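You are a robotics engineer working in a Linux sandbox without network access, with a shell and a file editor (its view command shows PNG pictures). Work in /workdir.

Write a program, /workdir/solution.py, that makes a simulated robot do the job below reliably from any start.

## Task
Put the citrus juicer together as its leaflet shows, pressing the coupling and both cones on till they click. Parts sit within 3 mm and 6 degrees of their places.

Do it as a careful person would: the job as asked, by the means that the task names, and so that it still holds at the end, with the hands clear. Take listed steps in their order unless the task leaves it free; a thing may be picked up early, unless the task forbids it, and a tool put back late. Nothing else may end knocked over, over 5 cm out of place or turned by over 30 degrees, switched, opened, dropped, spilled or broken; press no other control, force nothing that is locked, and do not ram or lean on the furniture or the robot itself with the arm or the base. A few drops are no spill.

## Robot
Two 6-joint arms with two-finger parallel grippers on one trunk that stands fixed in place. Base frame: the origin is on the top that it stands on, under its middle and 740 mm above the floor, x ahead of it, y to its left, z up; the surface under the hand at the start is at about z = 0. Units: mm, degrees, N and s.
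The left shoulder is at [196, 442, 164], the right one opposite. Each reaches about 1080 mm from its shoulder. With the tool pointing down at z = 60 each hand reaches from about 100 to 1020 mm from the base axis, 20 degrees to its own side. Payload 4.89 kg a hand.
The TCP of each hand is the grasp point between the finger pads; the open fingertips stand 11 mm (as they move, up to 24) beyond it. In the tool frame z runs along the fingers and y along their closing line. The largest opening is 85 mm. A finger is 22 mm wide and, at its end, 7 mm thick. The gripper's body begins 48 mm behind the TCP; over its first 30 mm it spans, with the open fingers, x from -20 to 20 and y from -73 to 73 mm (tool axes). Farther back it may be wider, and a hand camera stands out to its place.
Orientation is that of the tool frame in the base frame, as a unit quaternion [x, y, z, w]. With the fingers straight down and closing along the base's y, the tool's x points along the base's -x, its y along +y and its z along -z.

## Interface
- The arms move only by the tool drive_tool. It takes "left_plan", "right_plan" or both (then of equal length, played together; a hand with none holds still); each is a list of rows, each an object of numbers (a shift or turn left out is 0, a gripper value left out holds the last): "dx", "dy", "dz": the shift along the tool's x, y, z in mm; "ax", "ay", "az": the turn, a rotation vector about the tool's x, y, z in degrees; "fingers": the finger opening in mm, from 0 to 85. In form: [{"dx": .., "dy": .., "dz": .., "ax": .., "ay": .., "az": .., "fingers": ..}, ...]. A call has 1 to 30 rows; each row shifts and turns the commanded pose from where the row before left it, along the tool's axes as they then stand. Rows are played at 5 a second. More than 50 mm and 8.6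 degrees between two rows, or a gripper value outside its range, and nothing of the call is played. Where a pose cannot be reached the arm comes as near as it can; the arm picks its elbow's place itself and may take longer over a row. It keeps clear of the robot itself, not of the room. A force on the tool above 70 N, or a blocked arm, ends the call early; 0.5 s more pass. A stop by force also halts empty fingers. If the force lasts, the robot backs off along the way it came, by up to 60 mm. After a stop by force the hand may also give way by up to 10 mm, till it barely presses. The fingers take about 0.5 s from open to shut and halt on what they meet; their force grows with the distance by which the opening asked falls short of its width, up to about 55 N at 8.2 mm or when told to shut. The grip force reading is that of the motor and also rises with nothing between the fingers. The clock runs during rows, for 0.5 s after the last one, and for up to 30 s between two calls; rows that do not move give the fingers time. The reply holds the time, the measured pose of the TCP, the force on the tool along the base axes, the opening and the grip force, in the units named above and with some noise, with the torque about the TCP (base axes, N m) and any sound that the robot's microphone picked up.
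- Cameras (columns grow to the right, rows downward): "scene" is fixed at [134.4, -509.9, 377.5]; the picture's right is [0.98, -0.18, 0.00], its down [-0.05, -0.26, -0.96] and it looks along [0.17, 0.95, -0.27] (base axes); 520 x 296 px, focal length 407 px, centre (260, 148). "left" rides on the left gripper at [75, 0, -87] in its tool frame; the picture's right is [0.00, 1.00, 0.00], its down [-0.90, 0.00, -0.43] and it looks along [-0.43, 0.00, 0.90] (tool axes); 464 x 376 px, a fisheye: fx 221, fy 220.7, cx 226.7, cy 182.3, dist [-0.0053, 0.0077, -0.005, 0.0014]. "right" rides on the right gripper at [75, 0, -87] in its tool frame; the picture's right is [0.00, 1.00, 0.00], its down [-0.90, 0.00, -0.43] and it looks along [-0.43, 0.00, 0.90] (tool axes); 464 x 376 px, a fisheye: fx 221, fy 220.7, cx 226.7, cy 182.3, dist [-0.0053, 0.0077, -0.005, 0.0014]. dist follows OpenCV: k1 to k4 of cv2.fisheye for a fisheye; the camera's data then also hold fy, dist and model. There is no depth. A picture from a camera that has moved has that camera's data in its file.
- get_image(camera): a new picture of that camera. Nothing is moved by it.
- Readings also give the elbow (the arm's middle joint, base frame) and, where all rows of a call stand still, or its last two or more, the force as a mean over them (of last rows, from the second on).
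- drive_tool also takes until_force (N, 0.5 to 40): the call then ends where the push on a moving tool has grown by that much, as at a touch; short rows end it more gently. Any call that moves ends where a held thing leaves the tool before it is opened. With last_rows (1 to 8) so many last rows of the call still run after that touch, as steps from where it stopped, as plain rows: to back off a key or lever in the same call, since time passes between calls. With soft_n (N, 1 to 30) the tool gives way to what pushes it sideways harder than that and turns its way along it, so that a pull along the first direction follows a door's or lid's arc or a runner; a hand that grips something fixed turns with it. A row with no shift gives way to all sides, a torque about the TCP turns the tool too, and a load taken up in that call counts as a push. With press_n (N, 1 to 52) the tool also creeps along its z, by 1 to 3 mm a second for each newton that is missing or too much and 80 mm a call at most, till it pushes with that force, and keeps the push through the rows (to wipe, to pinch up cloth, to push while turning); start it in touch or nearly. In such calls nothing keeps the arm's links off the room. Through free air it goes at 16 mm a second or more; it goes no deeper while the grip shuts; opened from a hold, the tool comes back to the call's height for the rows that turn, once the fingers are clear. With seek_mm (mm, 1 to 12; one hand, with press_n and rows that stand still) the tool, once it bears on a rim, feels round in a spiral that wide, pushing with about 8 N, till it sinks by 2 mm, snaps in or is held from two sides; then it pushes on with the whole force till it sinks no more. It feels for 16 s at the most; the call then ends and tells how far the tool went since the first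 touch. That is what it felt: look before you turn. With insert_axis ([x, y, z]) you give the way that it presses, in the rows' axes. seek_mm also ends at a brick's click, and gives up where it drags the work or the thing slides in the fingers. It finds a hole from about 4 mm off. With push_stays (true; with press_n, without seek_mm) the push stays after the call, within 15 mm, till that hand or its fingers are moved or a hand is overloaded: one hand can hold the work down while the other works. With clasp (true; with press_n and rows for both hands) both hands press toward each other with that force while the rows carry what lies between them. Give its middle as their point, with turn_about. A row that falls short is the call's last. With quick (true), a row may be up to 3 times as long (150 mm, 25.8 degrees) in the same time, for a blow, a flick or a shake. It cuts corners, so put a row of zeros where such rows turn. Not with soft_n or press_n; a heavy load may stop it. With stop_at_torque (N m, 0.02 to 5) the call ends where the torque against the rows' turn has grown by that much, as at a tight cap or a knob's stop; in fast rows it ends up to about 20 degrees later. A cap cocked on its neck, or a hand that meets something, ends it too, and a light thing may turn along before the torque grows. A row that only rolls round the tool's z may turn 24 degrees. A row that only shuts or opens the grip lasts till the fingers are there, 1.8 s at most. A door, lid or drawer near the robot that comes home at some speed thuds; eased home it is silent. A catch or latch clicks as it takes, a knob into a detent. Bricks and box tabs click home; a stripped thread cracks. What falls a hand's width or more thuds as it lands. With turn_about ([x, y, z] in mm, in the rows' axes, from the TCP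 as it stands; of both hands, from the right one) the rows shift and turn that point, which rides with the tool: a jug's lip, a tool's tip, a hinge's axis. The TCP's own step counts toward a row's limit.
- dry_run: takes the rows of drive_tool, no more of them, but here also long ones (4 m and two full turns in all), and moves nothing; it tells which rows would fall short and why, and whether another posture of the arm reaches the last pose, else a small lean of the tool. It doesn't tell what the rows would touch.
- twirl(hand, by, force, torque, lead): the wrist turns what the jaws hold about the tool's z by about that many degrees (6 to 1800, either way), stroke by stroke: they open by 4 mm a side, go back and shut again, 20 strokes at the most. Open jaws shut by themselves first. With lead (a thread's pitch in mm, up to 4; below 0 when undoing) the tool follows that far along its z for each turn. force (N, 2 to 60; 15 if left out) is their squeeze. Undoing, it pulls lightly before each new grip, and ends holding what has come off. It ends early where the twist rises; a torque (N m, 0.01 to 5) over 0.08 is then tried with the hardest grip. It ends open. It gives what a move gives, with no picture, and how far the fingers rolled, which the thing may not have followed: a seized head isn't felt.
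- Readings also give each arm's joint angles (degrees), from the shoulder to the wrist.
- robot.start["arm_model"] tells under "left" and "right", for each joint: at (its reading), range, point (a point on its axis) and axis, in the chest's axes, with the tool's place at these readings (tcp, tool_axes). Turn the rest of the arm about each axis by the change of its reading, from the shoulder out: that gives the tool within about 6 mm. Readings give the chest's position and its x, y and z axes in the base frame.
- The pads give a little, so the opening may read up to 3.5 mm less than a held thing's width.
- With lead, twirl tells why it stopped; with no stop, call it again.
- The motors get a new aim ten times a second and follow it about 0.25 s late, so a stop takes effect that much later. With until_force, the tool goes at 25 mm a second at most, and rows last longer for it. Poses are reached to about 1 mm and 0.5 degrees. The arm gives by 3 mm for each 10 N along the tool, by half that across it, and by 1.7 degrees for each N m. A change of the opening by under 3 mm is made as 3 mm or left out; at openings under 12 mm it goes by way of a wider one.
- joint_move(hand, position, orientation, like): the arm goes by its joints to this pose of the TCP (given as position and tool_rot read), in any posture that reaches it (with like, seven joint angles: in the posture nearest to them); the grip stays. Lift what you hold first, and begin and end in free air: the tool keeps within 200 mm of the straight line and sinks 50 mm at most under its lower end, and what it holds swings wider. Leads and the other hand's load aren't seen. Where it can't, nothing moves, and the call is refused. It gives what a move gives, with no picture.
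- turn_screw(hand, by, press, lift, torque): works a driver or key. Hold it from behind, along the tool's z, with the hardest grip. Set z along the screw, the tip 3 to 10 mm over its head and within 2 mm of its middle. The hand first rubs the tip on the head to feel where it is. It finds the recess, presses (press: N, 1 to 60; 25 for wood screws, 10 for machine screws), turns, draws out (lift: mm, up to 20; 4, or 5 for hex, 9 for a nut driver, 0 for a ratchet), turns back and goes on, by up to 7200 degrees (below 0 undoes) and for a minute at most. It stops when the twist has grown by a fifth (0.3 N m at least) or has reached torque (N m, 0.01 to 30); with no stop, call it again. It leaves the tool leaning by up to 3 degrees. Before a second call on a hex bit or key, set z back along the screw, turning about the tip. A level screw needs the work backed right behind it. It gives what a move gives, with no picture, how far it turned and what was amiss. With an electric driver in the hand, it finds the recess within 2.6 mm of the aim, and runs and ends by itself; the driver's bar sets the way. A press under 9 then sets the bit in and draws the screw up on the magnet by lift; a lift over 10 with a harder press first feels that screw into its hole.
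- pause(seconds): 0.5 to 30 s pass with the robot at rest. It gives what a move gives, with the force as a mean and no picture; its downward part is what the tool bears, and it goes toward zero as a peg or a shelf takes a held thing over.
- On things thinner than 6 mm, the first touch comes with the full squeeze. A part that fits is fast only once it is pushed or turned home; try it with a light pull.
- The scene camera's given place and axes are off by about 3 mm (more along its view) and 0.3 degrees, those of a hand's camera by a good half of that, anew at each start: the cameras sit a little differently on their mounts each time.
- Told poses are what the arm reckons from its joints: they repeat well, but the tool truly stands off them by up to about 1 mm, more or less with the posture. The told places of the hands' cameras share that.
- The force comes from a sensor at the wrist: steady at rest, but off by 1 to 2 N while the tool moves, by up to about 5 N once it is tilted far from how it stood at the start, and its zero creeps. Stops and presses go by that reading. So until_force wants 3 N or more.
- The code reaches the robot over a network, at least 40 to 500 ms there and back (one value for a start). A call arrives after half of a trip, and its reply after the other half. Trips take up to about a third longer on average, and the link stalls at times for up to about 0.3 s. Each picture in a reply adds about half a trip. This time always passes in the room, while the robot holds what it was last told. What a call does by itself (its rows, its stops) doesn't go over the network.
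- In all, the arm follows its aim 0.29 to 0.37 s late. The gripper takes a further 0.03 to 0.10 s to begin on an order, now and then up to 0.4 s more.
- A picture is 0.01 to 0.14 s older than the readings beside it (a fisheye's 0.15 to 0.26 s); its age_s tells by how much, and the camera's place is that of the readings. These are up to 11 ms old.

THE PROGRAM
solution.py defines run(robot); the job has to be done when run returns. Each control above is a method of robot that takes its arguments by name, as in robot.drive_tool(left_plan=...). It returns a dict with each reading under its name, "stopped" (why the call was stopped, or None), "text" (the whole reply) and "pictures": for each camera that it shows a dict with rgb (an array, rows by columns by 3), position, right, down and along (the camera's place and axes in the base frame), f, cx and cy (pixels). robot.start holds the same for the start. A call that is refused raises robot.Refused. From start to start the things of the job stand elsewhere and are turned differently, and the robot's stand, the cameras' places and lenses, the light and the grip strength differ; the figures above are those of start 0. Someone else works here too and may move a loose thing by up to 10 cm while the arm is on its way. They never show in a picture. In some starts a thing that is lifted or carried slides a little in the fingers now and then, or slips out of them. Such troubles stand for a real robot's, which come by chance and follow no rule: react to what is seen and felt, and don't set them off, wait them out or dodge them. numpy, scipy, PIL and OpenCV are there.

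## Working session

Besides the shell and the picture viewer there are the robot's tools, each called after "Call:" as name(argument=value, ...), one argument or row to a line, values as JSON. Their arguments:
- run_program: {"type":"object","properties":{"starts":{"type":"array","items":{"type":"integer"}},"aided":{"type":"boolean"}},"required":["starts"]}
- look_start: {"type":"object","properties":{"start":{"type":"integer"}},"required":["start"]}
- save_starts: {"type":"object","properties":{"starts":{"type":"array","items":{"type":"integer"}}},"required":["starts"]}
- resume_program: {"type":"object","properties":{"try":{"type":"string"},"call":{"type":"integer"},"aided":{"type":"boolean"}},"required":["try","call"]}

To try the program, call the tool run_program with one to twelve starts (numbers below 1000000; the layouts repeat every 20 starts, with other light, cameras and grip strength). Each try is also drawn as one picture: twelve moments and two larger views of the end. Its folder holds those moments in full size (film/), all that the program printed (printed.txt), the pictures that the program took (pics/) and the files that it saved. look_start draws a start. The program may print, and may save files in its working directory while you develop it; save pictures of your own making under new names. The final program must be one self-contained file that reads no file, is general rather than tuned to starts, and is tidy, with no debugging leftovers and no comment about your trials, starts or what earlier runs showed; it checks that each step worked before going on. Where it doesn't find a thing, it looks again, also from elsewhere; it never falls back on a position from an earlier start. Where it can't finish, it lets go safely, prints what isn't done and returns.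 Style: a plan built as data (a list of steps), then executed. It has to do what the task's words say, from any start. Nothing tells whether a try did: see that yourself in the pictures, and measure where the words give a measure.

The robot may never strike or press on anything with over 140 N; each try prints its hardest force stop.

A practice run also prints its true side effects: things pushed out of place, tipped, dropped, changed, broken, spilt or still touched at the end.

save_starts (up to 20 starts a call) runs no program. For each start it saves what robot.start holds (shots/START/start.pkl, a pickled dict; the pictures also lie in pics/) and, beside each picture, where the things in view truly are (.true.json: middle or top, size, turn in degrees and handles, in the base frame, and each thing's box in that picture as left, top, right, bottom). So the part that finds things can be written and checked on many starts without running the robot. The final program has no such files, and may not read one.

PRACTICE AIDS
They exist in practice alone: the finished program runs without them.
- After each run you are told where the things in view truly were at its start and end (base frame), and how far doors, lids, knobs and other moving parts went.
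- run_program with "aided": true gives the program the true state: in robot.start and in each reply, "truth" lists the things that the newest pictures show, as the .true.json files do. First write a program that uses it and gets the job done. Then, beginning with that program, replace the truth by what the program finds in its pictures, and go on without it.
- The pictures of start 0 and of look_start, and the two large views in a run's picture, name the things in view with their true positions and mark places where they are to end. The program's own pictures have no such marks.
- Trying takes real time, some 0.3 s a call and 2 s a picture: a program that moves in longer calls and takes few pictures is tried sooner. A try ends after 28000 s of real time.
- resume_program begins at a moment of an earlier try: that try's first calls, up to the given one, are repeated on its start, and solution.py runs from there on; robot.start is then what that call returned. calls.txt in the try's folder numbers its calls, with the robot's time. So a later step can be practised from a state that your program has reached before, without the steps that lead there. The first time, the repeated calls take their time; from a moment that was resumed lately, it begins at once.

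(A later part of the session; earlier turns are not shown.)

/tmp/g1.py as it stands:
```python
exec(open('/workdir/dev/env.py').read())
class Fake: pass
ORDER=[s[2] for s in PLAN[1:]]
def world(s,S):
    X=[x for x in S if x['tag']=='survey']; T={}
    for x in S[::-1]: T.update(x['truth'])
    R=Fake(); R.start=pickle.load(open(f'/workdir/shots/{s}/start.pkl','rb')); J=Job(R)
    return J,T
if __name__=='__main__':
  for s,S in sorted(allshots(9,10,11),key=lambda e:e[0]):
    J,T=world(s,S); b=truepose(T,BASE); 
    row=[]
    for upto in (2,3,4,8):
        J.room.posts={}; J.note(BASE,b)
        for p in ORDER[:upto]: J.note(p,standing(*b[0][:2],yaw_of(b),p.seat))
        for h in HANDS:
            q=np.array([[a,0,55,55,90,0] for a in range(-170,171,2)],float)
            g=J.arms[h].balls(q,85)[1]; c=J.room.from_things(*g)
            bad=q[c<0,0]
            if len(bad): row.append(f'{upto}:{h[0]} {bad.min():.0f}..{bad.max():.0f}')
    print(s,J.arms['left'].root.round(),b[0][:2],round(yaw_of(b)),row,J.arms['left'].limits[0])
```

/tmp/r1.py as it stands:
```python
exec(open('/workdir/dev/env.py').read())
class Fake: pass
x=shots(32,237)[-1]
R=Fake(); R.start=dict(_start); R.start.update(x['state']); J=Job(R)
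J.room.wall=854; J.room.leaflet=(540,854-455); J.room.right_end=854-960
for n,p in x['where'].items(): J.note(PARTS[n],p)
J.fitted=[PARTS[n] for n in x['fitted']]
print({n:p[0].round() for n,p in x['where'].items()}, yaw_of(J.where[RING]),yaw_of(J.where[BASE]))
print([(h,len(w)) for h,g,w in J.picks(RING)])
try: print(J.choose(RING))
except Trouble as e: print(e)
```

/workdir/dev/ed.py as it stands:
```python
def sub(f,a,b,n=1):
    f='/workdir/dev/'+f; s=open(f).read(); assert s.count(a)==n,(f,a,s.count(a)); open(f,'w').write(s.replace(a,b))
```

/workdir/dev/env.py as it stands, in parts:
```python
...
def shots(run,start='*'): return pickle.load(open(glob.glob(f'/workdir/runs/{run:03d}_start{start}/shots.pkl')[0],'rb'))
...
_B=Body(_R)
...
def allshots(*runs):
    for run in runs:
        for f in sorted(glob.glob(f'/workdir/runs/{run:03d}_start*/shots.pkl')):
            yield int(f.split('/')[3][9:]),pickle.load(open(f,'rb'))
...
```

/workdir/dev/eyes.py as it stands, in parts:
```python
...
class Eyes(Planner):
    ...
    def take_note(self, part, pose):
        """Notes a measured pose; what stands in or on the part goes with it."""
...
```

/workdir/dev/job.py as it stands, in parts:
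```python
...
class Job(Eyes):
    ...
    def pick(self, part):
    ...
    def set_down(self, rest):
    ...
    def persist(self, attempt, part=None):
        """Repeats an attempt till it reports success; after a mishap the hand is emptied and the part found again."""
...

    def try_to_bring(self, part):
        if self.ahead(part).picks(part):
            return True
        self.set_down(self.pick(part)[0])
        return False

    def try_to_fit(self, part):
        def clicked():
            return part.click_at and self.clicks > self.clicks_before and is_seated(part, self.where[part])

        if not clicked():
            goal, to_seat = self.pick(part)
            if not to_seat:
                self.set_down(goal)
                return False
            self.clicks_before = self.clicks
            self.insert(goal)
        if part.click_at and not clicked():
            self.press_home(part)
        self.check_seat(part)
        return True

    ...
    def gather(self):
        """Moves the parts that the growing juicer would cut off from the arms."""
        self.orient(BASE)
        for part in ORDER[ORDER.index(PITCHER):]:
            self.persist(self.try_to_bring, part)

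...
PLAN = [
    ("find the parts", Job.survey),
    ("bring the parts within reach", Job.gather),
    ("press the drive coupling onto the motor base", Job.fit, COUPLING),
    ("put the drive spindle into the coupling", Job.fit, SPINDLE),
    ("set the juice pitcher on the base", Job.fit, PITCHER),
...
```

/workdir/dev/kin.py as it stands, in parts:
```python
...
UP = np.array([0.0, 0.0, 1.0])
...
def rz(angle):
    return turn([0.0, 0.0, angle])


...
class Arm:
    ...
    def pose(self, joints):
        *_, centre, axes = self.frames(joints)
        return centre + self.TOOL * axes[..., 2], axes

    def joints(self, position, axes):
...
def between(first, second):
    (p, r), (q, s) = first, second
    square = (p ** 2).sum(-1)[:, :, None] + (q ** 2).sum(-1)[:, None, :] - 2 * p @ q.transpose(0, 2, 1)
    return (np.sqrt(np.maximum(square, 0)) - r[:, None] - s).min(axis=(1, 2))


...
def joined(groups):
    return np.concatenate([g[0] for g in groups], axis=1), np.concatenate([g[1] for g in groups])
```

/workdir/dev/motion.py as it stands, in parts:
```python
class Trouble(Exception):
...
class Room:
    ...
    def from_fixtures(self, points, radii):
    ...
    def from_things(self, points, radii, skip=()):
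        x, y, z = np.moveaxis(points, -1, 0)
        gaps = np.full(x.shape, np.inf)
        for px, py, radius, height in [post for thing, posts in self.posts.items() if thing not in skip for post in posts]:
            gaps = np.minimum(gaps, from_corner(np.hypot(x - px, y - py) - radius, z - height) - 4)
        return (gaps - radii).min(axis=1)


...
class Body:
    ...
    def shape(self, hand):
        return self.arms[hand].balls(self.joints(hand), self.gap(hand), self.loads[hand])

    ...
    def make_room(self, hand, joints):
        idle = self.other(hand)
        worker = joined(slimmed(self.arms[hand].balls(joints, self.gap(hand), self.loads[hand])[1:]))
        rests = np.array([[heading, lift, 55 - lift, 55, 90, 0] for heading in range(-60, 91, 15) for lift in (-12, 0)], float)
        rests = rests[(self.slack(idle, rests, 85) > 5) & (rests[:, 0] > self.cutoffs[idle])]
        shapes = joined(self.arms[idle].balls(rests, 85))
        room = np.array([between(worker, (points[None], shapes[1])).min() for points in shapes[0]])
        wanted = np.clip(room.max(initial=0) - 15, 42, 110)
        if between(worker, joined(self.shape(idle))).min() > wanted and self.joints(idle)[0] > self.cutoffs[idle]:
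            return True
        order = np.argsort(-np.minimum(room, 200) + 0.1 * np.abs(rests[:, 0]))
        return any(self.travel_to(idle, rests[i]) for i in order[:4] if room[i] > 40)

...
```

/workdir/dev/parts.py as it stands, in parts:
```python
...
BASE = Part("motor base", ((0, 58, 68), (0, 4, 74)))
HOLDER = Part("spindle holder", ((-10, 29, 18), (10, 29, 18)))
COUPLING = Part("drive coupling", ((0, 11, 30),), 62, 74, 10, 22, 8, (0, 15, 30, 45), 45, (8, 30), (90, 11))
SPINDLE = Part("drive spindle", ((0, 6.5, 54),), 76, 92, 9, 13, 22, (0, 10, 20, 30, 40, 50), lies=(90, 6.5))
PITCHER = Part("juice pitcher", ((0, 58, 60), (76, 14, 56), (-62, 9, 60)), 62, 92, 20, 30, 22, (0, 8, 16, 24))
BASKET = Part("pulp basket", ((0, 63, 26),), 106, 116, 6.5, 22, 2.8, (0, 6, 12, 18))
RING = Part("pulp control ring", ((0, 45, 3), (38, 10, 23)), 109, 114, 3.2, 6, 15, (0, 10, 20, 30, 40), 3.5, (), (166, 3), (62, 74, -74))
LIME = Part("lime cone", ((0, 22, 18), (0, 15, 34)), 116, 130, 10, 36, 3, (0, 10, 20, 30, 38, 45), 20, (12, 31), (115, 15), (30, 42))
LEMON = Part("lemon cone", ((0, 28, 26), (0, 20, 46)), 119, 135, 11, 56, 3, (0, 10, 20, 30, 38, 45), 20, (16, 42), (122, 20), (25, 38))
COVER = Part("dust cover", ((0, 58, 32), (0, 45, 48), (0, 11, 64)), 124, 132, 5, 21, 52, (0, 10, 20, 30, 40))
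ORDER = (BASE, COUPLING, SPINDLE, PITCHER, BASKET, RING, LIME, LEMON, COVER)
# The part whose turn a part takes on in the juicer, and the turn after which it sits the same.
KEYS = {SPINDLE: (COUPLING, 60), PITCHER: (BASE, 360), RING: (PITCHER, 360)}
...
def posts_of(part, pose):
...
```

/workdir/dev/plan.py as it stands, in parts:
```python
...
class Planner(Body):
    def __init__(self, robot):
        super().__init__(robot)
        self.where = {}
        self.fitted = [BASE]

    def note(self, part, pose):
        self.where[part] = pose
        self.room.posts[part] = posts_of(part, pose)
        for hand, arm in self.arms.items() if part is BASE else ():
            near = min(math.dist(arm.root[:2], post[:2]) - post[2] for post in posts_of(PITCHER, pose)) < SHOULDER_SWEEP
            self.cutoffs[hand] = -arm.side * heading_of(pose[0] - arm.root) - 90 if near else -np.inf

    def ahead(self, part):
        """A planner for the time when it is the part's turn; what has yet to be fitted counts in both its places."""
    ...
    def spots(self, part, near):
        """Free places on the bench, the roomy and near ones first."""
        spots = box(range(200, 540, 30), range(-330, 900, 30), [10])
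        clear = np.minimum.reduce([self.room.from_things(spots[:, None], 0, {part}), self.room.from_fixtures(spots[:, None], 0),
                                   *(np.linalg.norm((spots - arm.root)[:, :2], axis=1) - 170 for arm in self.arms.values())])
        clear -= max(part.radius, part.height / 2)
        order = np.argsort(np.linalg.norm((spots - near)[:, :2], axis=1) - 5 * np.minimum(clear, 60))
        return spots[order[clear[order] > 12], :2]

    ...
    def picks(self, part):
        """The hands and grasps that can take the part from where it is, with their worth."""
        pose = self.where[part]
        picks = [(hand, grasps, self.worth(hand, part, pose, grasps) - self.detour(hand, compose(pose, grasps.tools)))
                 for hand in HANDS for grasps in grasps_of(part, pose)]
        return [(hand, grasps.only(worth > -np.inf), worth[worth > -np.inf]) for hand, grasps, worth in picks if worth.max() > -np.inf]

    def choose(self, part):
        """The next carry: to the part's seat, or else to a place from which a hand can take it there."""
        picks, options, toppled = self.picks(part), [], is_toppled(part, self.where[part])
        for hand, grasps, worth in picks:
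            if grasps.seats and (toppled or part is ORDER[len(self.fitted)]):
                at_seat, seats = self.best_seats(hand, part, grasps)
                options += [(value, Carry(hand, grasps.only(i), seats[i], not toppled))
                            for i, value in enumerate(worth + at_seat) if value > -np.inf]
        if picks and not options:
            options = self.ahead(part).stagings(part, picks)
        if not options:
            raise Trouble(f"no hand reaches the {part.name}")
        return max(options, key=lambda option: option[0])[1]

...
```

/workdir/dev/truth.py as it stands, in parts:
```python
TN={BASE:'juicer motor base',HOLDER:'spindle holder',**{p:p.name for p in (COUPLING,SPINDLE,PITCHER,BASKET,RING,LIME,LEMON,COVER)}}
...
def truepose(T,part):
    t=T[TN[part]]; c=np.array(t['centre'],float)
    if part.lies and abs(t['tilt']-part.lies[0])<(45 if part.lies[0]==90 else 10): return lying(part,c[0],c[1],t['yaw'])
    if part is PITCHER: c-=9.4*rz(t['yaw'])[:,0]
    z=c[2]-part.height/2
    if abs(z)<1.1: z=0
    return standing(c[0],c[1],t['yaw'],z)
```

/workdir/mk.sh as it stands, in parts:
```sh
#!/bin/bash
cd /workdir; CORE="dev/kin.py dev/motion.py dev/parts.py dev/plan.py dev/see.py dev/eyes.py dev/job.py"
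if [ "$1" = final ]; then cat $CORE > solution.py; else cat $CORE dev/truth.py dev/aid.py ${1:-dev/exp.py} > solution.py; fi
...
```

```bash
cd /workdir && python3 dev/lg.py 31 210 835 880 f | cut -c1-160; grep wall runs/031_start210/log.txt; cat > /tmp/b4.py <<'E'
exec(open('/workdir/dev/env.py').read())
S=shots(31,210)
for i,x in enumerate(S):
    t=x['state']['time_s']
    if 830<t<880:
        _B.state=x['state']; h=x['hand']; print(i,t,h,_B.joints(h),_B.pose(h)[0],_B.pose(h)[1][:,2].round(2),x['truth']['citrus juicer leaflet'],'citrus juicer leaflet' in x['seen'])
E
python3 /tmp/b4.py
```

```text
===== 210
837 track lemon T 0.84 at [276.4 48.5 23. ] yaw 0 ERR [1.4 -0.5 0. ] yaw -97
841 track lemon T 0.82 at [276.4 48.6 23. ] yaw 0 ERR [1.4 -0.4 0. ] yaw -97
847 grip l 0 -> 55.1 [277. 49.1 23. ] [1.5 1.4 2.1]
850 insert lemon
850 STOPPED stopped in row 6 (left hand): the held thing left the tool
850 Trying again: the left arm didn't get through.
853 put_back lemon
854 grip l 0 -> 0.0 [364.2 115.8 193.9] [-0.2 0.3 -0.1]
856 grip l 64 -> 64.4 [364.2 115.8 193.9] [0. 0.4 -0.1]
858 retrieve lemon
858 search lemon
868 heard thud
880 find_perched lemon F [0.21] 0.4 at [363.8 115.5 194.2] yaw 24 ERR [103.8 189.5 174.2] yaw -151 tilt 124 z-axis [0. -0.01 1. ] TRUE [260.0, -74.0, 20.0] 124
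  21  survey  wall 551.0 leaflet (np.float64(540.0), np.float64(98.0))
64 837.3 left [ 41.8  -0.8 127.8 127.3  90.   56.5] [275.3  48.  111.2] [ 0. -0. -1.] {'name': 'citrus juicer leaflet', 'centre': [640.0, 100.0, 133.0], 'size': [420.0, 193.0, 265.0], 'yaw': -90.0, 'tilt': 0, 'foot_top_z': [0.0, 265.0]} True
65 841.4 left [ 41.6   4.2 131.  135.4  90.   56.4] [276.4  48.5  68.2] [ 0. -0. -1.] {'name': 'citrus juicer leaflet', 'centre': [640.0, 100.0, 133.0], 'size': [420.0, 193.0, 265.0], 'yaw': -90.0, 'tilt': 0, 'foot_top_z': [0.0, 265.0]} True
66 867.5 left [  24.4   -1.1  105.1   91.4   80.2 -142.6] [368.2  87.7 239.6] [-0.27 -0.07 -0.96] {'name': 'citrus juicer leaflet', 'centre': [653.0, 102.0, 133.0], 'size': [420.0, 193.0, 265.0], 'yaw': -90.0, 'tilt': 0, 'foot_top_z': [0.0, 265.0]} True
67 873.5 left [ 16.6 -13.4 122.6 123.1  74.6 -46.8] [410.  108.1 245.3] [ 0.14 -0.32 -0.94] {'name': 'citrus juicer leaflet', 'centre': [630.0, 92.0, 133.0], 'size': [420.0, 193.0, 265.0], 'yaw': -88.0, 'tilt': 0, 'foot_top_z': [0.0, 265.0]} True
68 879.9 left [ 29.   -3.8 113.6 117.  106.2  66. ] [438.4 134.9 236.7] [ 0.24  0.19 -0.95] {'name': 'citrus juicer leaflet', 'centre': [630.0, 92.0, 133.0], 'size': [420.0, 193.0, 265.0], 'yaw': -88.0, 'tilt': 0, 'foot_top_z': [0.0, 265.0]} True
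```

```bash
cd /workdir && python3 - <<'E'
exec(open('/workdir/dev/ed.py').read())
sub('motion.py','''        if between(worker, joined(self.shape(idle))).min() > wanted and self.joints(idle)[0] > self.cutoffs[idle]:
            return True
''','''        present = between(worker, joined(self.shape(idle))).min()
        if present > wanted and self.joints(idle)[0] > self.cutoffs[idle]:
            return True
''')
sub('motion.py','''for i in order[:4] if room[i] > 40)''','''for i in order[:4] if room[i] > 40) or present > 42''')
sub('plan.py','''        self.fitted = [BASE]
''','''        self.fitted = [BASE]
        self.keep_free = []
''')
sub('plan.py','''        clear = np.minimum.reduce([self.room.from_things(spots[:, None], 0, {part}), self.room.from_fixtures(spots[:, None], 0),
                                   *(np.linalg.norm((spots - arm.root)[:, :2], axis=1) - 170 for arm in self.arms.values())])
''','''        shunned = [*(arm.root for arm in self.arms.values()), *self.keep_free]
        clear = np.minimum.reduce([self.room.from_things(spots[:, None], 0, {part}), self.room.from_fixtures(spots[:, None], 0),
                                   *(np.linalg.norm((spots - place)[:, :2], axis=1) - 170 for place in shunned)])
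''')
sub('plan.py','''    def choose(self, part):''','''    def neighbour(self, part):
        """The nearest loose part that could be moved away from this one, if there is any."""
        def distance(other):
            return math.dist(self.where[other][0][:2], self.where[part][0][:2])

        loose = [other for other in ORDER if other not in (*self.fitted, part, SPINDLE) and distance(other) < 170]
        return next((other for other in sorted(loose, key=distance) if self.picks(other)), None)

    def choose(self, part):''')
sub('job.py','''    def try_to_bring(self, part):
        if self.ahead(part).picks(part):
            return True
        self.set_down(self.pick(part)[0])
        return False
''','''    def try_to_move(self, part):
        self.set_down(self.pick(part)[0])
        return True

    def make_way(self, part):
        """Moves loose parts away from one that they hem in."""
        self.keep_free = [self.where[part][0]]
        while not self.picks(part) and (other := self.neighbour(part)):
            self.persist(self.try_to_move, other)
        self.keep_free = []

    def try_to_bring(self, part):
        if self.ahead(part).picks(part):
            return True
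        self.make_way(part)
        return not self.try_to_move(part)
''')
sub('job.py','''        if not clicked():
            goal, to_seat = self.pick(part)
''','''        if not clicked():
            self.make_way(part)
            goal, to_seat = self.pick(part)
''')
E
cat > /tmp/mc.py <<'E'
exec(open('/tmp/g1.py').read().replace('__main__','x').replace("ORDER=[s[2] for s in PLAN[1:]]",""))
W={0:806,5:1007,9:1052,1:554,10:551,11:857,2:551,3:851,4:752,6:647,7:548,8:551,12:551,13:551,14:953,15:650,16:857,17:854,18:551,19:953}
L={s:S for s,S in allshots(9,10,11)}
def setup(s):
    J,T=world(s,L[s]); J.room.wall=W[s]; J.room.leaflet=(T['citrus juicer leaflet']['centre'][0]-97,W[s]-455); J.room.right_end=W[s]-960
    for p in TN:
        if p is not SPINDLE: J.take_note(p,truepose(T,p))
    return J
def way(J,p,row):
    J.keep_free=[J.where[p][0]]
    while not J.picks(p) and (o:=J.neighbour(p)):
        c=J.choose(o); row.append(f'WAY {o.name}'); J.note(o,c.goal)
    J.keep_free=[]
def play(J,row,hook=None):
    for p in ORDER[3:]:
        for k in range(3):
            if J.ahead(p).picks(p): break
            way(J,p,row); c=J.choose(p); row.append(f'GATHER {p.name}'); J.note(p,c.goal)
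    for p in ORDER[1:]:
        if hook: hook(p)
        for k in range(5):
            way(J,p,row); c=J.choose(p)
            row.append(c.hand[0]+('' if c.to_seat else '*')); J.note(p,c.goal)
            if c.to_seat: break
        else: raise Trouble('loop '+p.name)
        J.fitted.append(p)
def moved(seed):
    rng=np.random.default_rng(seed); s=seed%20; J=setup(s)
    p=BASE if rng.random()<0.5 else [COUPLING,HOLDER,PITCHER,BASKET,RING,LIME,LEMON,COVER][rng.integers(8)]
    for _ in range(200):
        pose=(J.where[p][0]+rng.uniform(55,100)*rz(rng.uniform(0,360))[:,0],J.where[p][1]); P=np.array(posts_of(p,pose)); pts=np.c_[P[:,:2],np.zeros(len(P))+1][None]
        ok=min(J.room.from_things(pts,P[:,2],{p,SPINDLE} if p is HOLDER else {p})[0],J.room.from_fixtures(pts,P[:,2])[0]+10)>5
        ok&=all(math.dist(q[:2],a[:2])-q[2]>r for q in P for a,r in ((J.arms['left'].root,85),(J.arms['right'].root,85),(UP,70))) and pose[0][0]>60
        if ok: break
    J.take_note(p,pose); return J,p,pose
if __name__=='__main__':
  for seed in range(int(sys.argv[1]),int(sys.argv[2])):
    J,p,pose=moved(seed); row=[]; t0=time.time()
    try: play(J,row); res='ok'
    except Trouble as e: res='FAIL '+str(e)
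    print(seed,p.name,pose[0].round(),res,' '.join(row),'%.0fs'%(time.time()-t0),flush=True)
E
export OMP_NUM_THREADS=1 OPENBLAS_NUM_THREADS=1; (timeout 560 python3 /tmp/mc.py 0 100 > /tmp/mc1.txt 2>&1 &  timeout 560 python3 /tmp/mc.py 100 200 > /tmp/mc2.txt 2>&1; wait); cat /tmp/mc[12].txt | wc -l; grep -hE "FAIL|WAY|Error" /tmp/mc[12].txt
```

```text
200
16 lemon cone [174. 462.   0.] FAIL no hand reaches the lemon cone WAY drive coupling 1s
69 lime cone [154. 473.   0.] FAIL no hand reaches the lime cone WAY drive coupling WAY lemon cone 5s
77 lime cone [165. 300.   0.] ok WAY lime cone l* r l l l l l r l 11s
80 drive coupling [359. 490.  11.] ok WAY juice pitcher r r r r r r l l 5s
```

```bash
cd /workdir && python3 - <<'E'
exec(open('/workdir/dev/ed.py').read())
sub('plan.py','''        loose = [other for other in ORDER if other not in (*self.fitted, part, SPINDLE) and distance(other) < 170]
''','''        loose = [other for other in BULKY if other not in (*self.fitted, part) and distance(other) < 170]
''')
sub('parts.py','''# The part whose turn''','''BULKY = ORDER[ORDER.index(PITCHER):]
# The part whose turn''')
sub('job.py','''        for part in ORDER[ORDER.index(PITCHER):]:
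''','''        for part in BULKY:
''')
sub('job.py','''        self.make_way(part)
        return not self.try_to_move(part)
''','''        self.make_way(part)
        if not self.picks(part):
            return True
        self.try_to_move(part)
        return False
''')
E
cat >> /tmp/r1.py <<'E'
J.keep_free=[J.where[RING][0]]
while not J.picks(RING) and (o:=J.neighbour(RING)):
    c=J.choose(o); print('WAY',o.name,c.goal[0]); J.note(o,c.goal)
J.keep_free=[]
c=J.choose(RING); print(c.hand,c.goal[0],c.to_seat)
E
python3 /tmp/r1.py; ./mk.sh; cat mk.sh
```

```text
{'pulp basket': array([407., 392., 106.]), 'motor base': array([407., 391.,   0.]), 'pulp control ring': array([230., 309.,  14.]), 'lemon cone': array([276., 364.,   0.]), 'lime cone': array([199., 241.,   0.]), 'dust cover': array([135., 598.,   0.]), 'spindle holder': array([274., 549.,   0.]), 'drive spindle': array([408., 391.,  76.]), 'drive coupling': array([410., 390.,  62.]), 'juice pitcher': array([409., 389.,  62.])} 132.59437499999999 45.61799523352974
[]
no hand reaches the pulp control ring
WAY lemon cone [410. 120.   0.]
right [317.2178982  240.          14.15840085] False
1905 solution.py
#!/bin/bash
cd /workdir; CORE="dev/kin.py dev/motion.py dev/parts.py dev/plan.py dev/see.py dev/eyes.py dev/job.py"
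if [ "$1" = final ]; then cat $CORE > solution.py; else cat $CORE dev/truth.py dev/aid.py ${1:-dev/exp.py} > solution.py; fi
python3 -c "import ast;ast.parse(open('solution.py').read())"; wc -l solution.py
```

Call:
run_program(
  starts=[240,241,242,243,244,245,246,247,248,249,250,251],
  aided=true,
)

```text
start 240: the program ran to its end; ended at 820 s after 525 calls; force stops 0; side effects: none; picture: runs/033_start240/film.png
truly, at the start (base frame, mm): juicer motor base middle [350.0, 291.0, 37.0], turned 0.0 degrees; drive spindle middle [209.0, 456.0, 31.0], turned -65.0 degrees; juice pitcher middle [445.0, 516.0, 30.0], turned 0.0 degrees; pulp basket middle [421.0, 120.0, 13.0], turned -41.0 degrees; pulp control ring middle [188.0, 322.0, 12.0], turned 35.0 degrees; dust cover middle [334.0, 731.0, 32.0], turned -39.0 degrees; drive coupling middle [384.0, 396.0, 11.0], turned -76.0 degrees; lime cone middle [289.0, 69.0, 17.0], turned -173.0 degrees; lemon cone middle [286.0, 534.0, 23.0], turned -175.0 degrees; brass thumb nut middle [326.0, -175.0, 8.0], turned -90.0 degrees; brass thumb nut middle [271.0, -175.0, 8.0], turned -90.0 degrees; stand post middle [276.0, -247.0, 51.0], turned -90.0 degrees; spindle holder middle [209.0, 456.0, 9.0], turned -65.0 degrees; glass vase middle [361.0, -305.0, 50.0], turned -90.0 degrees; citrus juicer leaflet middle [643.0, 362.0, 133.0], turned -90.0 degrees; glass vase middle [441.0, -305.0, 50.0], turned -90.0 degrees
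truly, at the end (base frame, mm): juicer motor base middle [350.0, 291.0, 37.0], turned 0.0 degrees; juice pitcher middle [361.0, 291.0, 92.0], turned -1.0 degrees; pulp basket middle [351.0, 291.0, 119.0], turned -42.0 degrees; pulp control ring middle [351.0, 290.0, 121.0], turned -1.0 degrees; dust cover middle [351.0, 290.0, 157.0], turned -45.0 degrees; lemon cone middle [350.0, 291.0, 142.0], turned -160.0 degrees; citrus juicer leaflet middle [643.0, 362.0, 133.0], turned -90.0 degrees; spindle holder middle [209.0, 456.0, 9.0], turned -65.0 degrees

start 241: the program ran to its end; ended at 525 s after 420 calls; force stops 0; side effects: none; picture: runs/033_start241/film.png
truly, at the start (base frame, mm): juicer motor base middle [408.0, 129.0, 37.0], turned 104.0 degrees; drive spindle middle [244.0, 199.0, 31.0], turned -72.0 degrees; juice pitcher middle [443.0, 290.0, 30.0], turned 1.0 degrees; pulp basket middle [413.0, -54.0, 13.0], turned 8.0 degrees; pulp control ring middle [209.0, -155.0, 12.0], turned 42.0 degrees; dust cover middle [402.0, 461.0, 32.0], turned 153.0 degrees; drive coupling middle [166.0, 206.0, 11.0], turned -88.0 degrees; lime cone middle [289.0, 21.0, 17.0], turned -62.0 degrees; lemon cone middle [253.0, 400.0, 23.0], turned -73.0 degrees; spindle holder middle [244.0, 199.0, 9.0], turned -72.0 degrees; citrus juicer leaflet middle [640.0, 100.0, 133.0], turned -90.0 degrees
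truly, at the end (base frame, mm): juicer motor base middle [408.0, 129.0, 37.0], turned 104.0 degrees; drive spindle middle [408.0, 129.0, 103.0], turned -74.0 degrees; juice pitcher middle [406.0, 138.0, 92.0], turned 104.0 degrees; pulp basket middle [409.0, 129.0, 119.0], turned 8.0 degrees; pulp control ring middle [408.0, 129.0, 121.0], turned 104.0 degrees; dust cover middle [409.0, 129.0, 157.0], turned 153.0 degrees; lime cone middle [408.0, 129.0, 133.0], turned -62.0 degrees; lemon cone middle [408.0, 129.0, 142.0], turned -72.0 degrees; citrus juicer leaflet middle [640.0, 100.0, 133.0], turned -90.0 degrees; spindle holder middle [244.0, 199.0, 9.0], turned -72.0 degrees

start 242: the program ran to its end; ended at 1882 s after 1208 calls; force stops 0; side effects: none; picture: runs/033_start242/film.png
truly, at the start (base frame, mm): juicer motor base middle [395.0, 46.0, 37.0], turned -57.0 degrees; drive spindle middle [241.0, 240.0, 31.0], turned -100.0 degrees; juice pitcher middle [434.0, 260.0, 30.0], turned 26.0 degrees; pulp basket middle [455.0, -156.0, 13.0], turned -85.0 degrees; pulp control ring middle [282.0, -314.0, 12.0], turned -114.0 degrees; dust cover middle [248.0, 412.0, 32.0], turned 83.0 degrees; drive coupling middle [137.0, -71.0, 11.0], turned -155.0 degrees; lime cone middle [141.0, 34.0, 17.0], turned -126.0 degrees; lemon cone middle [264.0, 124.0, 23.0], turned 92.0 degrees; citrus juicer leaflet middle [640.0, 100.0, 133.0], turned -90.0 degrees; brass thumb nut middle [326.0, -425.0, 8.0], turned -90.0 degrees; glass vase middle [441.0, -555.0, 50.0], turned -90.0 degrees; brass thumb nut middle [271.0, -425.0, 8.0], turned -90.0 degrees; spindle holder middle [241.0, 240.0, 9.0], turned -100.0 degrees
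truly, at the end (base frame, mm): juicer motor base middle [395.0, 46.0, 37.0], turned -57.0 degrees; drive spindle middle [395.0, 45.0, 103.0], turned -119.0 degrees; juice pitcher middle [400.0, 38.0, 92.0], turned -55.0 degrees; pulp basket middle [493.0, 65.0, 42.0], turned -74.0 degrees; pulp control ring middle [282.0, -314.0, 12.0], turned -114.0 degrees; dust cover middle [248.0, 412.0, 32.0], turned 83.0 degrees; drive coupling middle [395.0, 46.0, 77.0], turned -179.0 degrees; lime cone middle [141.0, 34.0, 17.0], turned -126.0 degrees; lemon cone middle [264.0, 124.0, 23.0], turned 92.0 degrees; spindle holder middle [241.0, 240.0, 9.0], turned -100.0 degrees

start 243: the program ran to its end; ended at 662 s after 414 calls; force stops 0; side effects: none; picture: runs/033_start243/film.png
truly, at the start (base frame, mm): juicer motor base middle [215.0, 355.0, 37.0], turned 177.0 degrees; drive spindle middle [198.0, 486.0, 31.0], turned -117.0 degrees; juice pitcher middle [429.0, 668.0, 30.0], turned -79.0 degrees; pulp basket middle [211.0, 176.0, 13.0], turned -133.0 degrees; pulp control ring middle [381.0, 51.0, 12.0], turned -102.0 degrees; dust cover middle [176.0, 638.0, 32.0], turned 98.0 degrees; drive coupling middle [343.0, 304.0, 11.0], turned 33.0 degrees; lime cone middle [476.0, 489.0, 17.0], turned 37.0 degrees; lemon cone middle [361.0, 457.0, 23.0], turned 101.0 degrees; brass thumb nut middle [326.0, -125.0, 8.0], turned -90.0 degrees; brass thumb nut middle [271.0, -125.0, 8.0], turned -90.0 degrees; stand post middle [276.0, -197.0, 51.0], turned -90.0 degrees; spindle holder middle [198.0, 486.0, 9.0], turned -117.0 degrees; glass vase middle [361.0, -255.0, 50.0], turned -90.0 degrees; glass vase middle [441.0, -255.0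, 50.0], turned -90.0 degrees; stand post middle [276.0, -253.0, 51.0], turned -90.0 degrees
truly, at the end (base frame, mm): juicer motor base middle [215.0, 355.0, 37.0], turned 177.0 degrees; drive spindle middle [215.0, 356.0, 103.0], turned -117.0 degrees; juice pitcher middle [205.0, 355.0, 92.0], turned 178.0 degrees; pulp basket middle [214.0, 355.0, 119.0], turned -12.0 degrees; pulp control ring middle [214.0, 354.0, 121.0], turned 177.0 degrees; dust cover middle [214.0, 355.0, 157.0], turned 98.0 degrees; drive coupling middle [215.0, 355.0, 77.0], turned -57.0 degrees; lime cone middle [215.0, 356.0, 133.0], turned 97.0 degrees; lemon cone middle [215.0, 356.0, 142.0], turned -169.0 degrees; spindle holder middle [198.0, 486.0, 9.0], turned -117.0 degrees

start 244: the program ran to its end; ended at 556 s after 434 calls; force stops 0; side effects: none; picture: runs/033_start244/film.png
truly, at the start (base frame, mm): juicer motor base middle [407.0, 271.0, 37.0], turned 87.0 degrees; drive spindle middle [283.0, 419.0, 31.0], turned -90.0 degrees; juice pitcher middle [447.0, 515.0, 30.0], turned -9.0 degrees; pulp basket middle [411.0, 81.0, 13.0], turned -91.0 degrees; pulp control ring middle [224.0, 14.0, 12.0], turned 108.0 degrees; dust cover middle [180.0, 610.0, 32.0], turned -85.0 degrees; drive coupling middle [220.0, 482.0, 11.0], turned -13.0 degrees; lime cone middle [256.0, 182.0, 17.0], turned -19.0 degrees; lemon cone middle [215.0, 318.0, 23.0], turned -174.0 degrees; spindle holder middle [283.0, 419.0, 9.0], turned -90.0 degrees; brass thumb nut middle [326.0, -225.0, 8.0], turned -90.0 degrees; brass thumb nut middle [271.0, -225.0, 8.0], turned -90.0 degrees; stand post middle [276.0, -297.0, 51.0], turned -90.0 degrees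; citrus juicer leaflet middle [640.0, 300.0, 133.0], turned -90.0 degrees
truly, at the end (base frame, mm): juicer motor base middle [407.0, 271.0, 37.0], turned 87.0 degrees; juice pitcher middle [408.0, 282.0, 92.0], turned 87.0 degrees; pulp basket middle [406.0, 272.0, 119.0], turned -92.0 degrees; pulp control ring middle [406.0, 272.0, 121.0], turned 89.0 degrees; dust cover middle [405.0, 273.0, 157.0], turned -85.0 degrees; lemon cone middle [407.0, 272.0, 142.0], turned -129.0 degrees; citrus juicer leaflet middle [640.0, 300.0, 133.0], turned -90.0 degrees; spindle holder middle [283.0, 419.0, 9.0], turned -90.0 degrees

start 245: the program ran to its end; ended at 675 s after 427 calls; force stops 0; side effects: none; picture: runs/033_start245/film.png
truly, at the start (base frame, mm): juicer motor base middle [371.0, 539.0, 37.0], turned -5.0 degrees; drive spindle middle [211.0, 554.0, 31.0], turned -103.0 degrees; juice pitcher middle [423.0, 716.0, 30.0], turned -22.0 degrees; pulp basket middle [386.0, 322.0, 13.0], turned -91.0 degrees; pulp control ring middle [232.0, 344.0, 12.0], turned 138.0 degrees; dust cover middle [393.0, 898.0, 32.0], turned 7.0 degrees; drive coupling middle [273.0, 459.0, 11.0], turned 49.0 degrees; lime cone middle [492.0, 559.0, 17.0], turned -107.0 degrees; lemon cone middle [143.0, 673.0, 23.0], turned 28.0 degrees; stand post middle [276.0, -47.0, 51.0], turned -90.0 degrees; glass vase middle [361.0, -105.0, 50.0], turned -90.0 degrees; glass vase middle [441.0, -105.0, 50.0], turned -90.0 degrees; stand post middle [276.0, -103.0, 51.0], turned -90.0 degrees; brass thumb nut middle [326.0, 25.0, 8.0], turned -90.0 degrees; brass thumb nut middle [271.0, 25.0, 8.0], turned -90.0 degrees; post holder middle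 [276.0, -75.0, 10.0], turned -90.0 degrees
truly, at the end (base frame, mm): juicer motor base middle [371.0, 539.0, 37.0], turned -5.0 degrees; juice pitcher middle [380.0, 538.0, 92.0], turned -7.0 degrees; pulp basket middle [371.0, 540.0, 119.0], turned -91.0 degrees; pulp control ring middle [371.0, 541.0, 121.0], turned -7.0 degrees; dust cover middle [372.0, 540.0, 157.0], turned 7.0 degrees; lemon cone middle [371.0, 540.0, 142.0], turned 29.0 degrees; citrus juicer leaflet middle [640.0, 550.0, 133.0], turned -90.0 degrees; spindle holder middle [211.0, 554.0, 9.0], turned -103.0 degrees

start 246: the program ran to its end; ended at 647 s after 443 calls; force stops 0; side effects: none; picture: runs/033_start246/film.png
truly, at the start (base frame, mm): juicer motor base middle [404.0, 183.0, 37.0], turned -157.0 degrees; drive spindle middle [260.0, 308.0, 31.0], turned -85.0 degrees; juice pitcher middle [399.0, 338.0, 30.0], turned -1.0 degrees; pulp basket middle [450.0, -4.0, 13.0], turned -74.0 degrees; pulp control ring middle [275.0, -95.0, 12.0], turned 2.0 degrees; dust cover middle [214.0, 540.0, 32.0], turned 79.0 degrees; drive coupling middle [206.0, 47.0, 11.0], turned 146.0 degrees; lime cone middle [316.0, -212.0, 17.0], turned 70.0 degrees; lemon cone middle [211.0, 210.0, 23.0], turned 38.0 degrees; citrus juicer leaflet middle [640.0, 200.0, 133.0], turned -90.0 degrees; spindle holder middle [260.0, 308.0, 9.0], turned -85.0 degrees
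truly, at the end (base frame, mm): juicer motor base middle [404.0, 183.0, 37.0], turned -157.0 degrees; juice pitcher middle [394.0, 180.0, 92.0], turned -159.0 degrees; pulp basket middle [403.0, 184.0, 119.0], turned -74.0 degrees; pulp control ring middle [403.0, 184.0, 121.0], turned -158.0 degrees; dust cover middle [403.0, 184.0, 157.0], turned 80.0 degrees; lemon cone middle [403.0, 183.0, 142.0], turned 37.0 degrees; citrus juicer leaflet middle [640.0, 200.0, 133.0], turned -90.0 degrees; spindle holder middle [260.0, 308.0, 9.0], turned -85.0 degrees

start 247: the program ran to its end; ended at 707 s after 478 calls; force stops 0; side effects: none; picture: runs/033_start247/film.png
truly, at the start (base frame, mm): juicer motor base middle [141.0, 146.0, 37.0], turned -168.0 degrees; drive spindle middle [347.0, 231.0, 31.0], turned -84.0 degrees; juice pitcher middle [364.0, 86.0, 30.0], turned -169.0 degrees; pulp basket middle [531.0, -238.0, 13.0], turned -76.0 degrees; pulp control ring middle [146.0, -30.0, 12.0], turned -35.0 degrees; dust cover middle [485.0, 412.0, 32.0], turned 14.0 degrees; drive coupling middle [428.0, -42.0, 11.0], turned 83.0 degrees; lime cone middle [342.0, -93.0, 17.0], turned -154.0 degrees; lemon cone middle [319.0, 357.0, 23.0], turned -117.0 degrees; spindle holder middle [347.0, 231.0, 9.0], turned -84.0 degrees; citrus juicer leaflet middle [633.0, 74.0, 133.0], turned -89.0 degrees
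truly, at the end (base frame, mm): juicer motor base middle [141.0, 145.0, 37.0], turned -168.0 degrees; drive spindle middle [140.0, 145.0, 103.0], turned -81.0 degrees; juice pitcher middle [131.0, 143.0, 92.0], turned -168.0 degrees; pulp basket middle [140.0, 146.0, 119.0], turned -80.0 degrees; pulp control ring middle [140.0, 146.0, 121.0], turned -166.0 degrees; dust cover middle [141.0, 146.0, 157.0], turned 14.0 degrees; drive coupling middle [141.0, 145.0, 77.0], turned -81.0 degrees; lemon cone middle [140.0, 146.0, 142.0], turned -118.0 degrees; spindle holder middle [347.0, 231.0, 9.0], turned -84.0 degrees

start 248: the program ran to its end; ended at 552 s after 416 calls; force stops 0; side effects: none; picture: runs/033_start248/film.png
truly, at the start (base frame, mm): juicer motor base middle [376.0, 10.0, 37.0], turned 174.0 degrees; drive spindle middle [271.0, 198.0, 31.0], turned -98.0 degrees; juice pitcher middle [433.0, 313.0, 30.0], turned 1.0 degrees; pulp basket middle [284.0, -234.0, 13.0], turned 160.0 degrees; pulp control ring middle [128.0, -50.0, 12.0], turned -36.0 degrees; dust cover middle [252.0, 405.0, 32.0], turned -76.0 degrees; drive coupling middle [169.0, 217.0, 11.0], turned 124.0 degrees; lime cone middle [493.0, -136.0, 17.0], turned -130.0 degrees; lemon cone middle [221.0, 93.0, 23.0], turned -167.0 degrees; citrus juicer leaflet middle [640.0, 100.0, 133.0], turned -90.0 degrees; spindle holder middle [271.0, 197.0, 9.0], turned -98.0 degrees
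truly, at the end (base frame, mm): juice pitcher middle [367.0, 12.0, 92.0], turned 174.0 degrees; pulp basket middle [377.0, 11.0, 119.0], turned 160.0 degrees; pulp control ring middle [377.0, 12.0, 121.0], turned 174.0 degrees; dust cover middle [377.0, 12.0, 157.0], turned -76.0 degrees; lime cone middle [377.0, 11.0, 133.0], turned -130.0 degrees; lemon cone middle [377.0, 11.0, 142.0], turned -167.0 degrees; spindle holder middle [271.0, 197.0, 9.0], turned -98.0 degrees; citrus juicer leaflet middle [640.0, 100.0, 133.0], turned -90.0 degrees

start 249: the program ran to its end; ended at 735 s after 444 calls; force stops 0; side effects: none; picture: runs/033_start249/film.png
truly, at the start (base frame, mm): juicer motor base middle [355.0, 537.0, 37.0], turned 37.0 degrees; drive spindle middle [304.0, 688.0, 31.0], turned -105.0 degrees; juice pitcher middle [124.0, 799.0, 30.0], turned 176.0 degrees; pulp basket middle [418.0, 356.0, 13.0], turned -91.0 degrees; pulp control ring middle [410.0, 214.0, 12.0], turned 8.0 degrees; dust cover middle [416.0, 923.0, 32.0], turned -156.0 degrees; drive coupling middle [216.0, 364.0, 11.0], turned -118.0 degrees; lime cone middle [227.0, 443.0, 17.0], turned -28.0 degrees; lemon cone middle [207.0, 618.0, 23.0], turned -160.0 degrees; glass vase middle [361.0, -55.0, 50.0], turned -90.0 degrees; glass vase middle [441.0, -55.0, 50.0], turned -90.0 degrees; stand post middle [276.0, 3.0, 51.0], turned -90.0 degrees; stand post middle [276.0, -53.0, 51.0], turned -90.0 degrees; brass thumb nut middle [326.0, 75.0, 8.0], turned -90.0 degrees; glass vase middle [494.0, -130.0, 50.0], turned -90.0 degrees; post holder middle [276.0, -25.0, 10.0], turned -90.0 degrees
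truly, at the end (base frame, mm): juicer motor base middle [354.0, 537.0, 37.0], turned 37.0 degrees; juice pitcher middle [363.0, 544.0, 92.0], turned 38.0 degrees; pulp basket middle [355.0, 538.0, 119.0], turned -90.0 degrees; pulp control ring middle [355.0, 539.0, 121.0], turned 37.0 degrees; dust cover middle [355.0, 538.0, 157.0], turned -154.0 degrees; lemon cone middle [355.0, 538.0, 142.0], turned -160.0 degrees; spindle holder middle [304.0, 688.0, 9.0], turned -105.0 degrees; citrus juicer leaflet middle [638.0, 543.0, 133.0], turned -90.0 degrees

start 250: the program ran to its end; ended at 646 s after 480 calls; force stops 0; side effects: none; picture: runs/033_start250/film.png
truly, at the start (base frame, mm): juicer motor base middle [395.0, 120.0, 37.0], turned 77.0 degrees; drive spindle middle [242.0, 199.0, 31.0], turned -91.0 degrees; juice pitcher middle [432.0, 272.0, 30.0], turned -1.0 degrees; pulp basket middle [435.0, -71.0, 13.0], turned 89.0 degrees; pulp control ring middle [451.0, -234.0, 12.0], turned 105.0 degrees; dust cover middle [461.0, 427.0, 32.0], turned 179.0 degrees; drive coupling middle [238.0, -104.0, 11.0], turned 171.0 degrees; lime cone middle [506.0, 80.0, 17.0], turned 95.0 degrees; lemon cone middle [275.0, 49.0, 23.0], turned 97.0 degrees; citrus juicer leaflet middle [640.0, 100.0, 133.0], turned -90.0 degrees; brass thumb nut middle [326.0, -425.0, 8.0], turned -90.0 degrees; spindle holder middle [242.0, 199.0, 9.0], turned -91.0 degrees; glass vase middle [441.0, -555.0, 50.0], turned -90.0 degrees; brass thumb nut middle [271.0, -425.0, 8.0], turned -90.0 degrees
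truly, at the end (base frame, mm): juicer motor base middle [395.0, 120.0, 37.0], turned 77.0 degrees; juice pitcher middle [397.0, 130.0, 92.0], turned 77.0 degrees; pulp basket middle [395.0, 120.0, 119.0], turned 89.0 degrees; pulp control ring middle [395.0, 121.0, 121.0], turned 78.0 degrees; dust cover middle [394.0, 119.0, 157.0], turned 174.0 degrees; lime cone middle [395.0, 120.0, 133.0], turned 69.0 degrees; lemon cone middle [395.0, 120.0, 142.0], turned 127.0 degrees; citrus juicer leaflet middle [640.0, 100.0, 133.0], turned -90.0 degrees; spindle holder middle [242.0, 199.0, 9.0], turned -91.0 degrees

start 251: the program ran to its end; ended at 847 s after 508 calls; force stops 0; side effects: none; picture: runs/033_start251/film.png
truly, at the start (base frame, mm): juicer motor base middle [206.0, 319.0, 37.0], turned 163.0 degrees; drive spindle middle [177.0, 478.0, 31.0], turned -72.0 degrees; juice pitcher middle [378.0, 569.0, 30.0], turned -2.0 degrees; pulp basket middle [388.0, 187.0, 13.0], turned 103.0 degrees; pulp control ring middle [99.0, 160.0, 12.0], turned 177.0 degrees; dust cover middle [172.0, 703.0, 32.0], turned -117.0 degrees; drive coupling middle [264.0, 198.0, 11.0], turned 158.0 degrees; lime cone middle [437.0, 402.0, 17.0], turned -149.0 degrees; lemon cone middle [345.0, 443.0, 23.0], turned -62.0 degrees; brass thumb nut middle [276.0, -125.0, 8.0], turned -90.0 degrees; glass vase middle [391.0, -255.0, 50.0], turned -90.0 degrees; glass vase middle [311.0, -255.0, 50.0], turned -90.0 degrees; brass thumb nut middle [221.0, -125.0, 8.0], turned -90.0 degrees; stand post middle [226.0, -197.0, 51.0], turned -90.0 degrees; glass vase middle [444.0, -330.0, 50.0], turned -90.0 degrees; stand post middle [226.0, -253.0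, 51.0], turned -90.0 degrees
truly, at the end (base frame, mm): juicer motor base middle [206.0, 319.0, 37.0], turned 163.0 degrees; drive spindle middle [206.0, 319.0, 103.0], turned -62.0 degrees; juice pitcher middle [196.0, 322.0, 92.0], turned 163.0 degrees; pulp basket middle [206.0, 320.0, 119.0], turned 118.0 degrees; pulp control ring middle [206.0, 320.0, 121.0], turned 163.0 degrees; dust cover middle [205.0, 321.0, 157.0], turned -150.0 degrees; lime cone middle [206.0, 319.0, 133.0], turned -150.0 degrees; lemon cone middle [206.0, 320.0, 142.0], turned -122.0 degrees; spindle holder middle [177.0, 478.0, 9.0], turned -72.0 degrees
```

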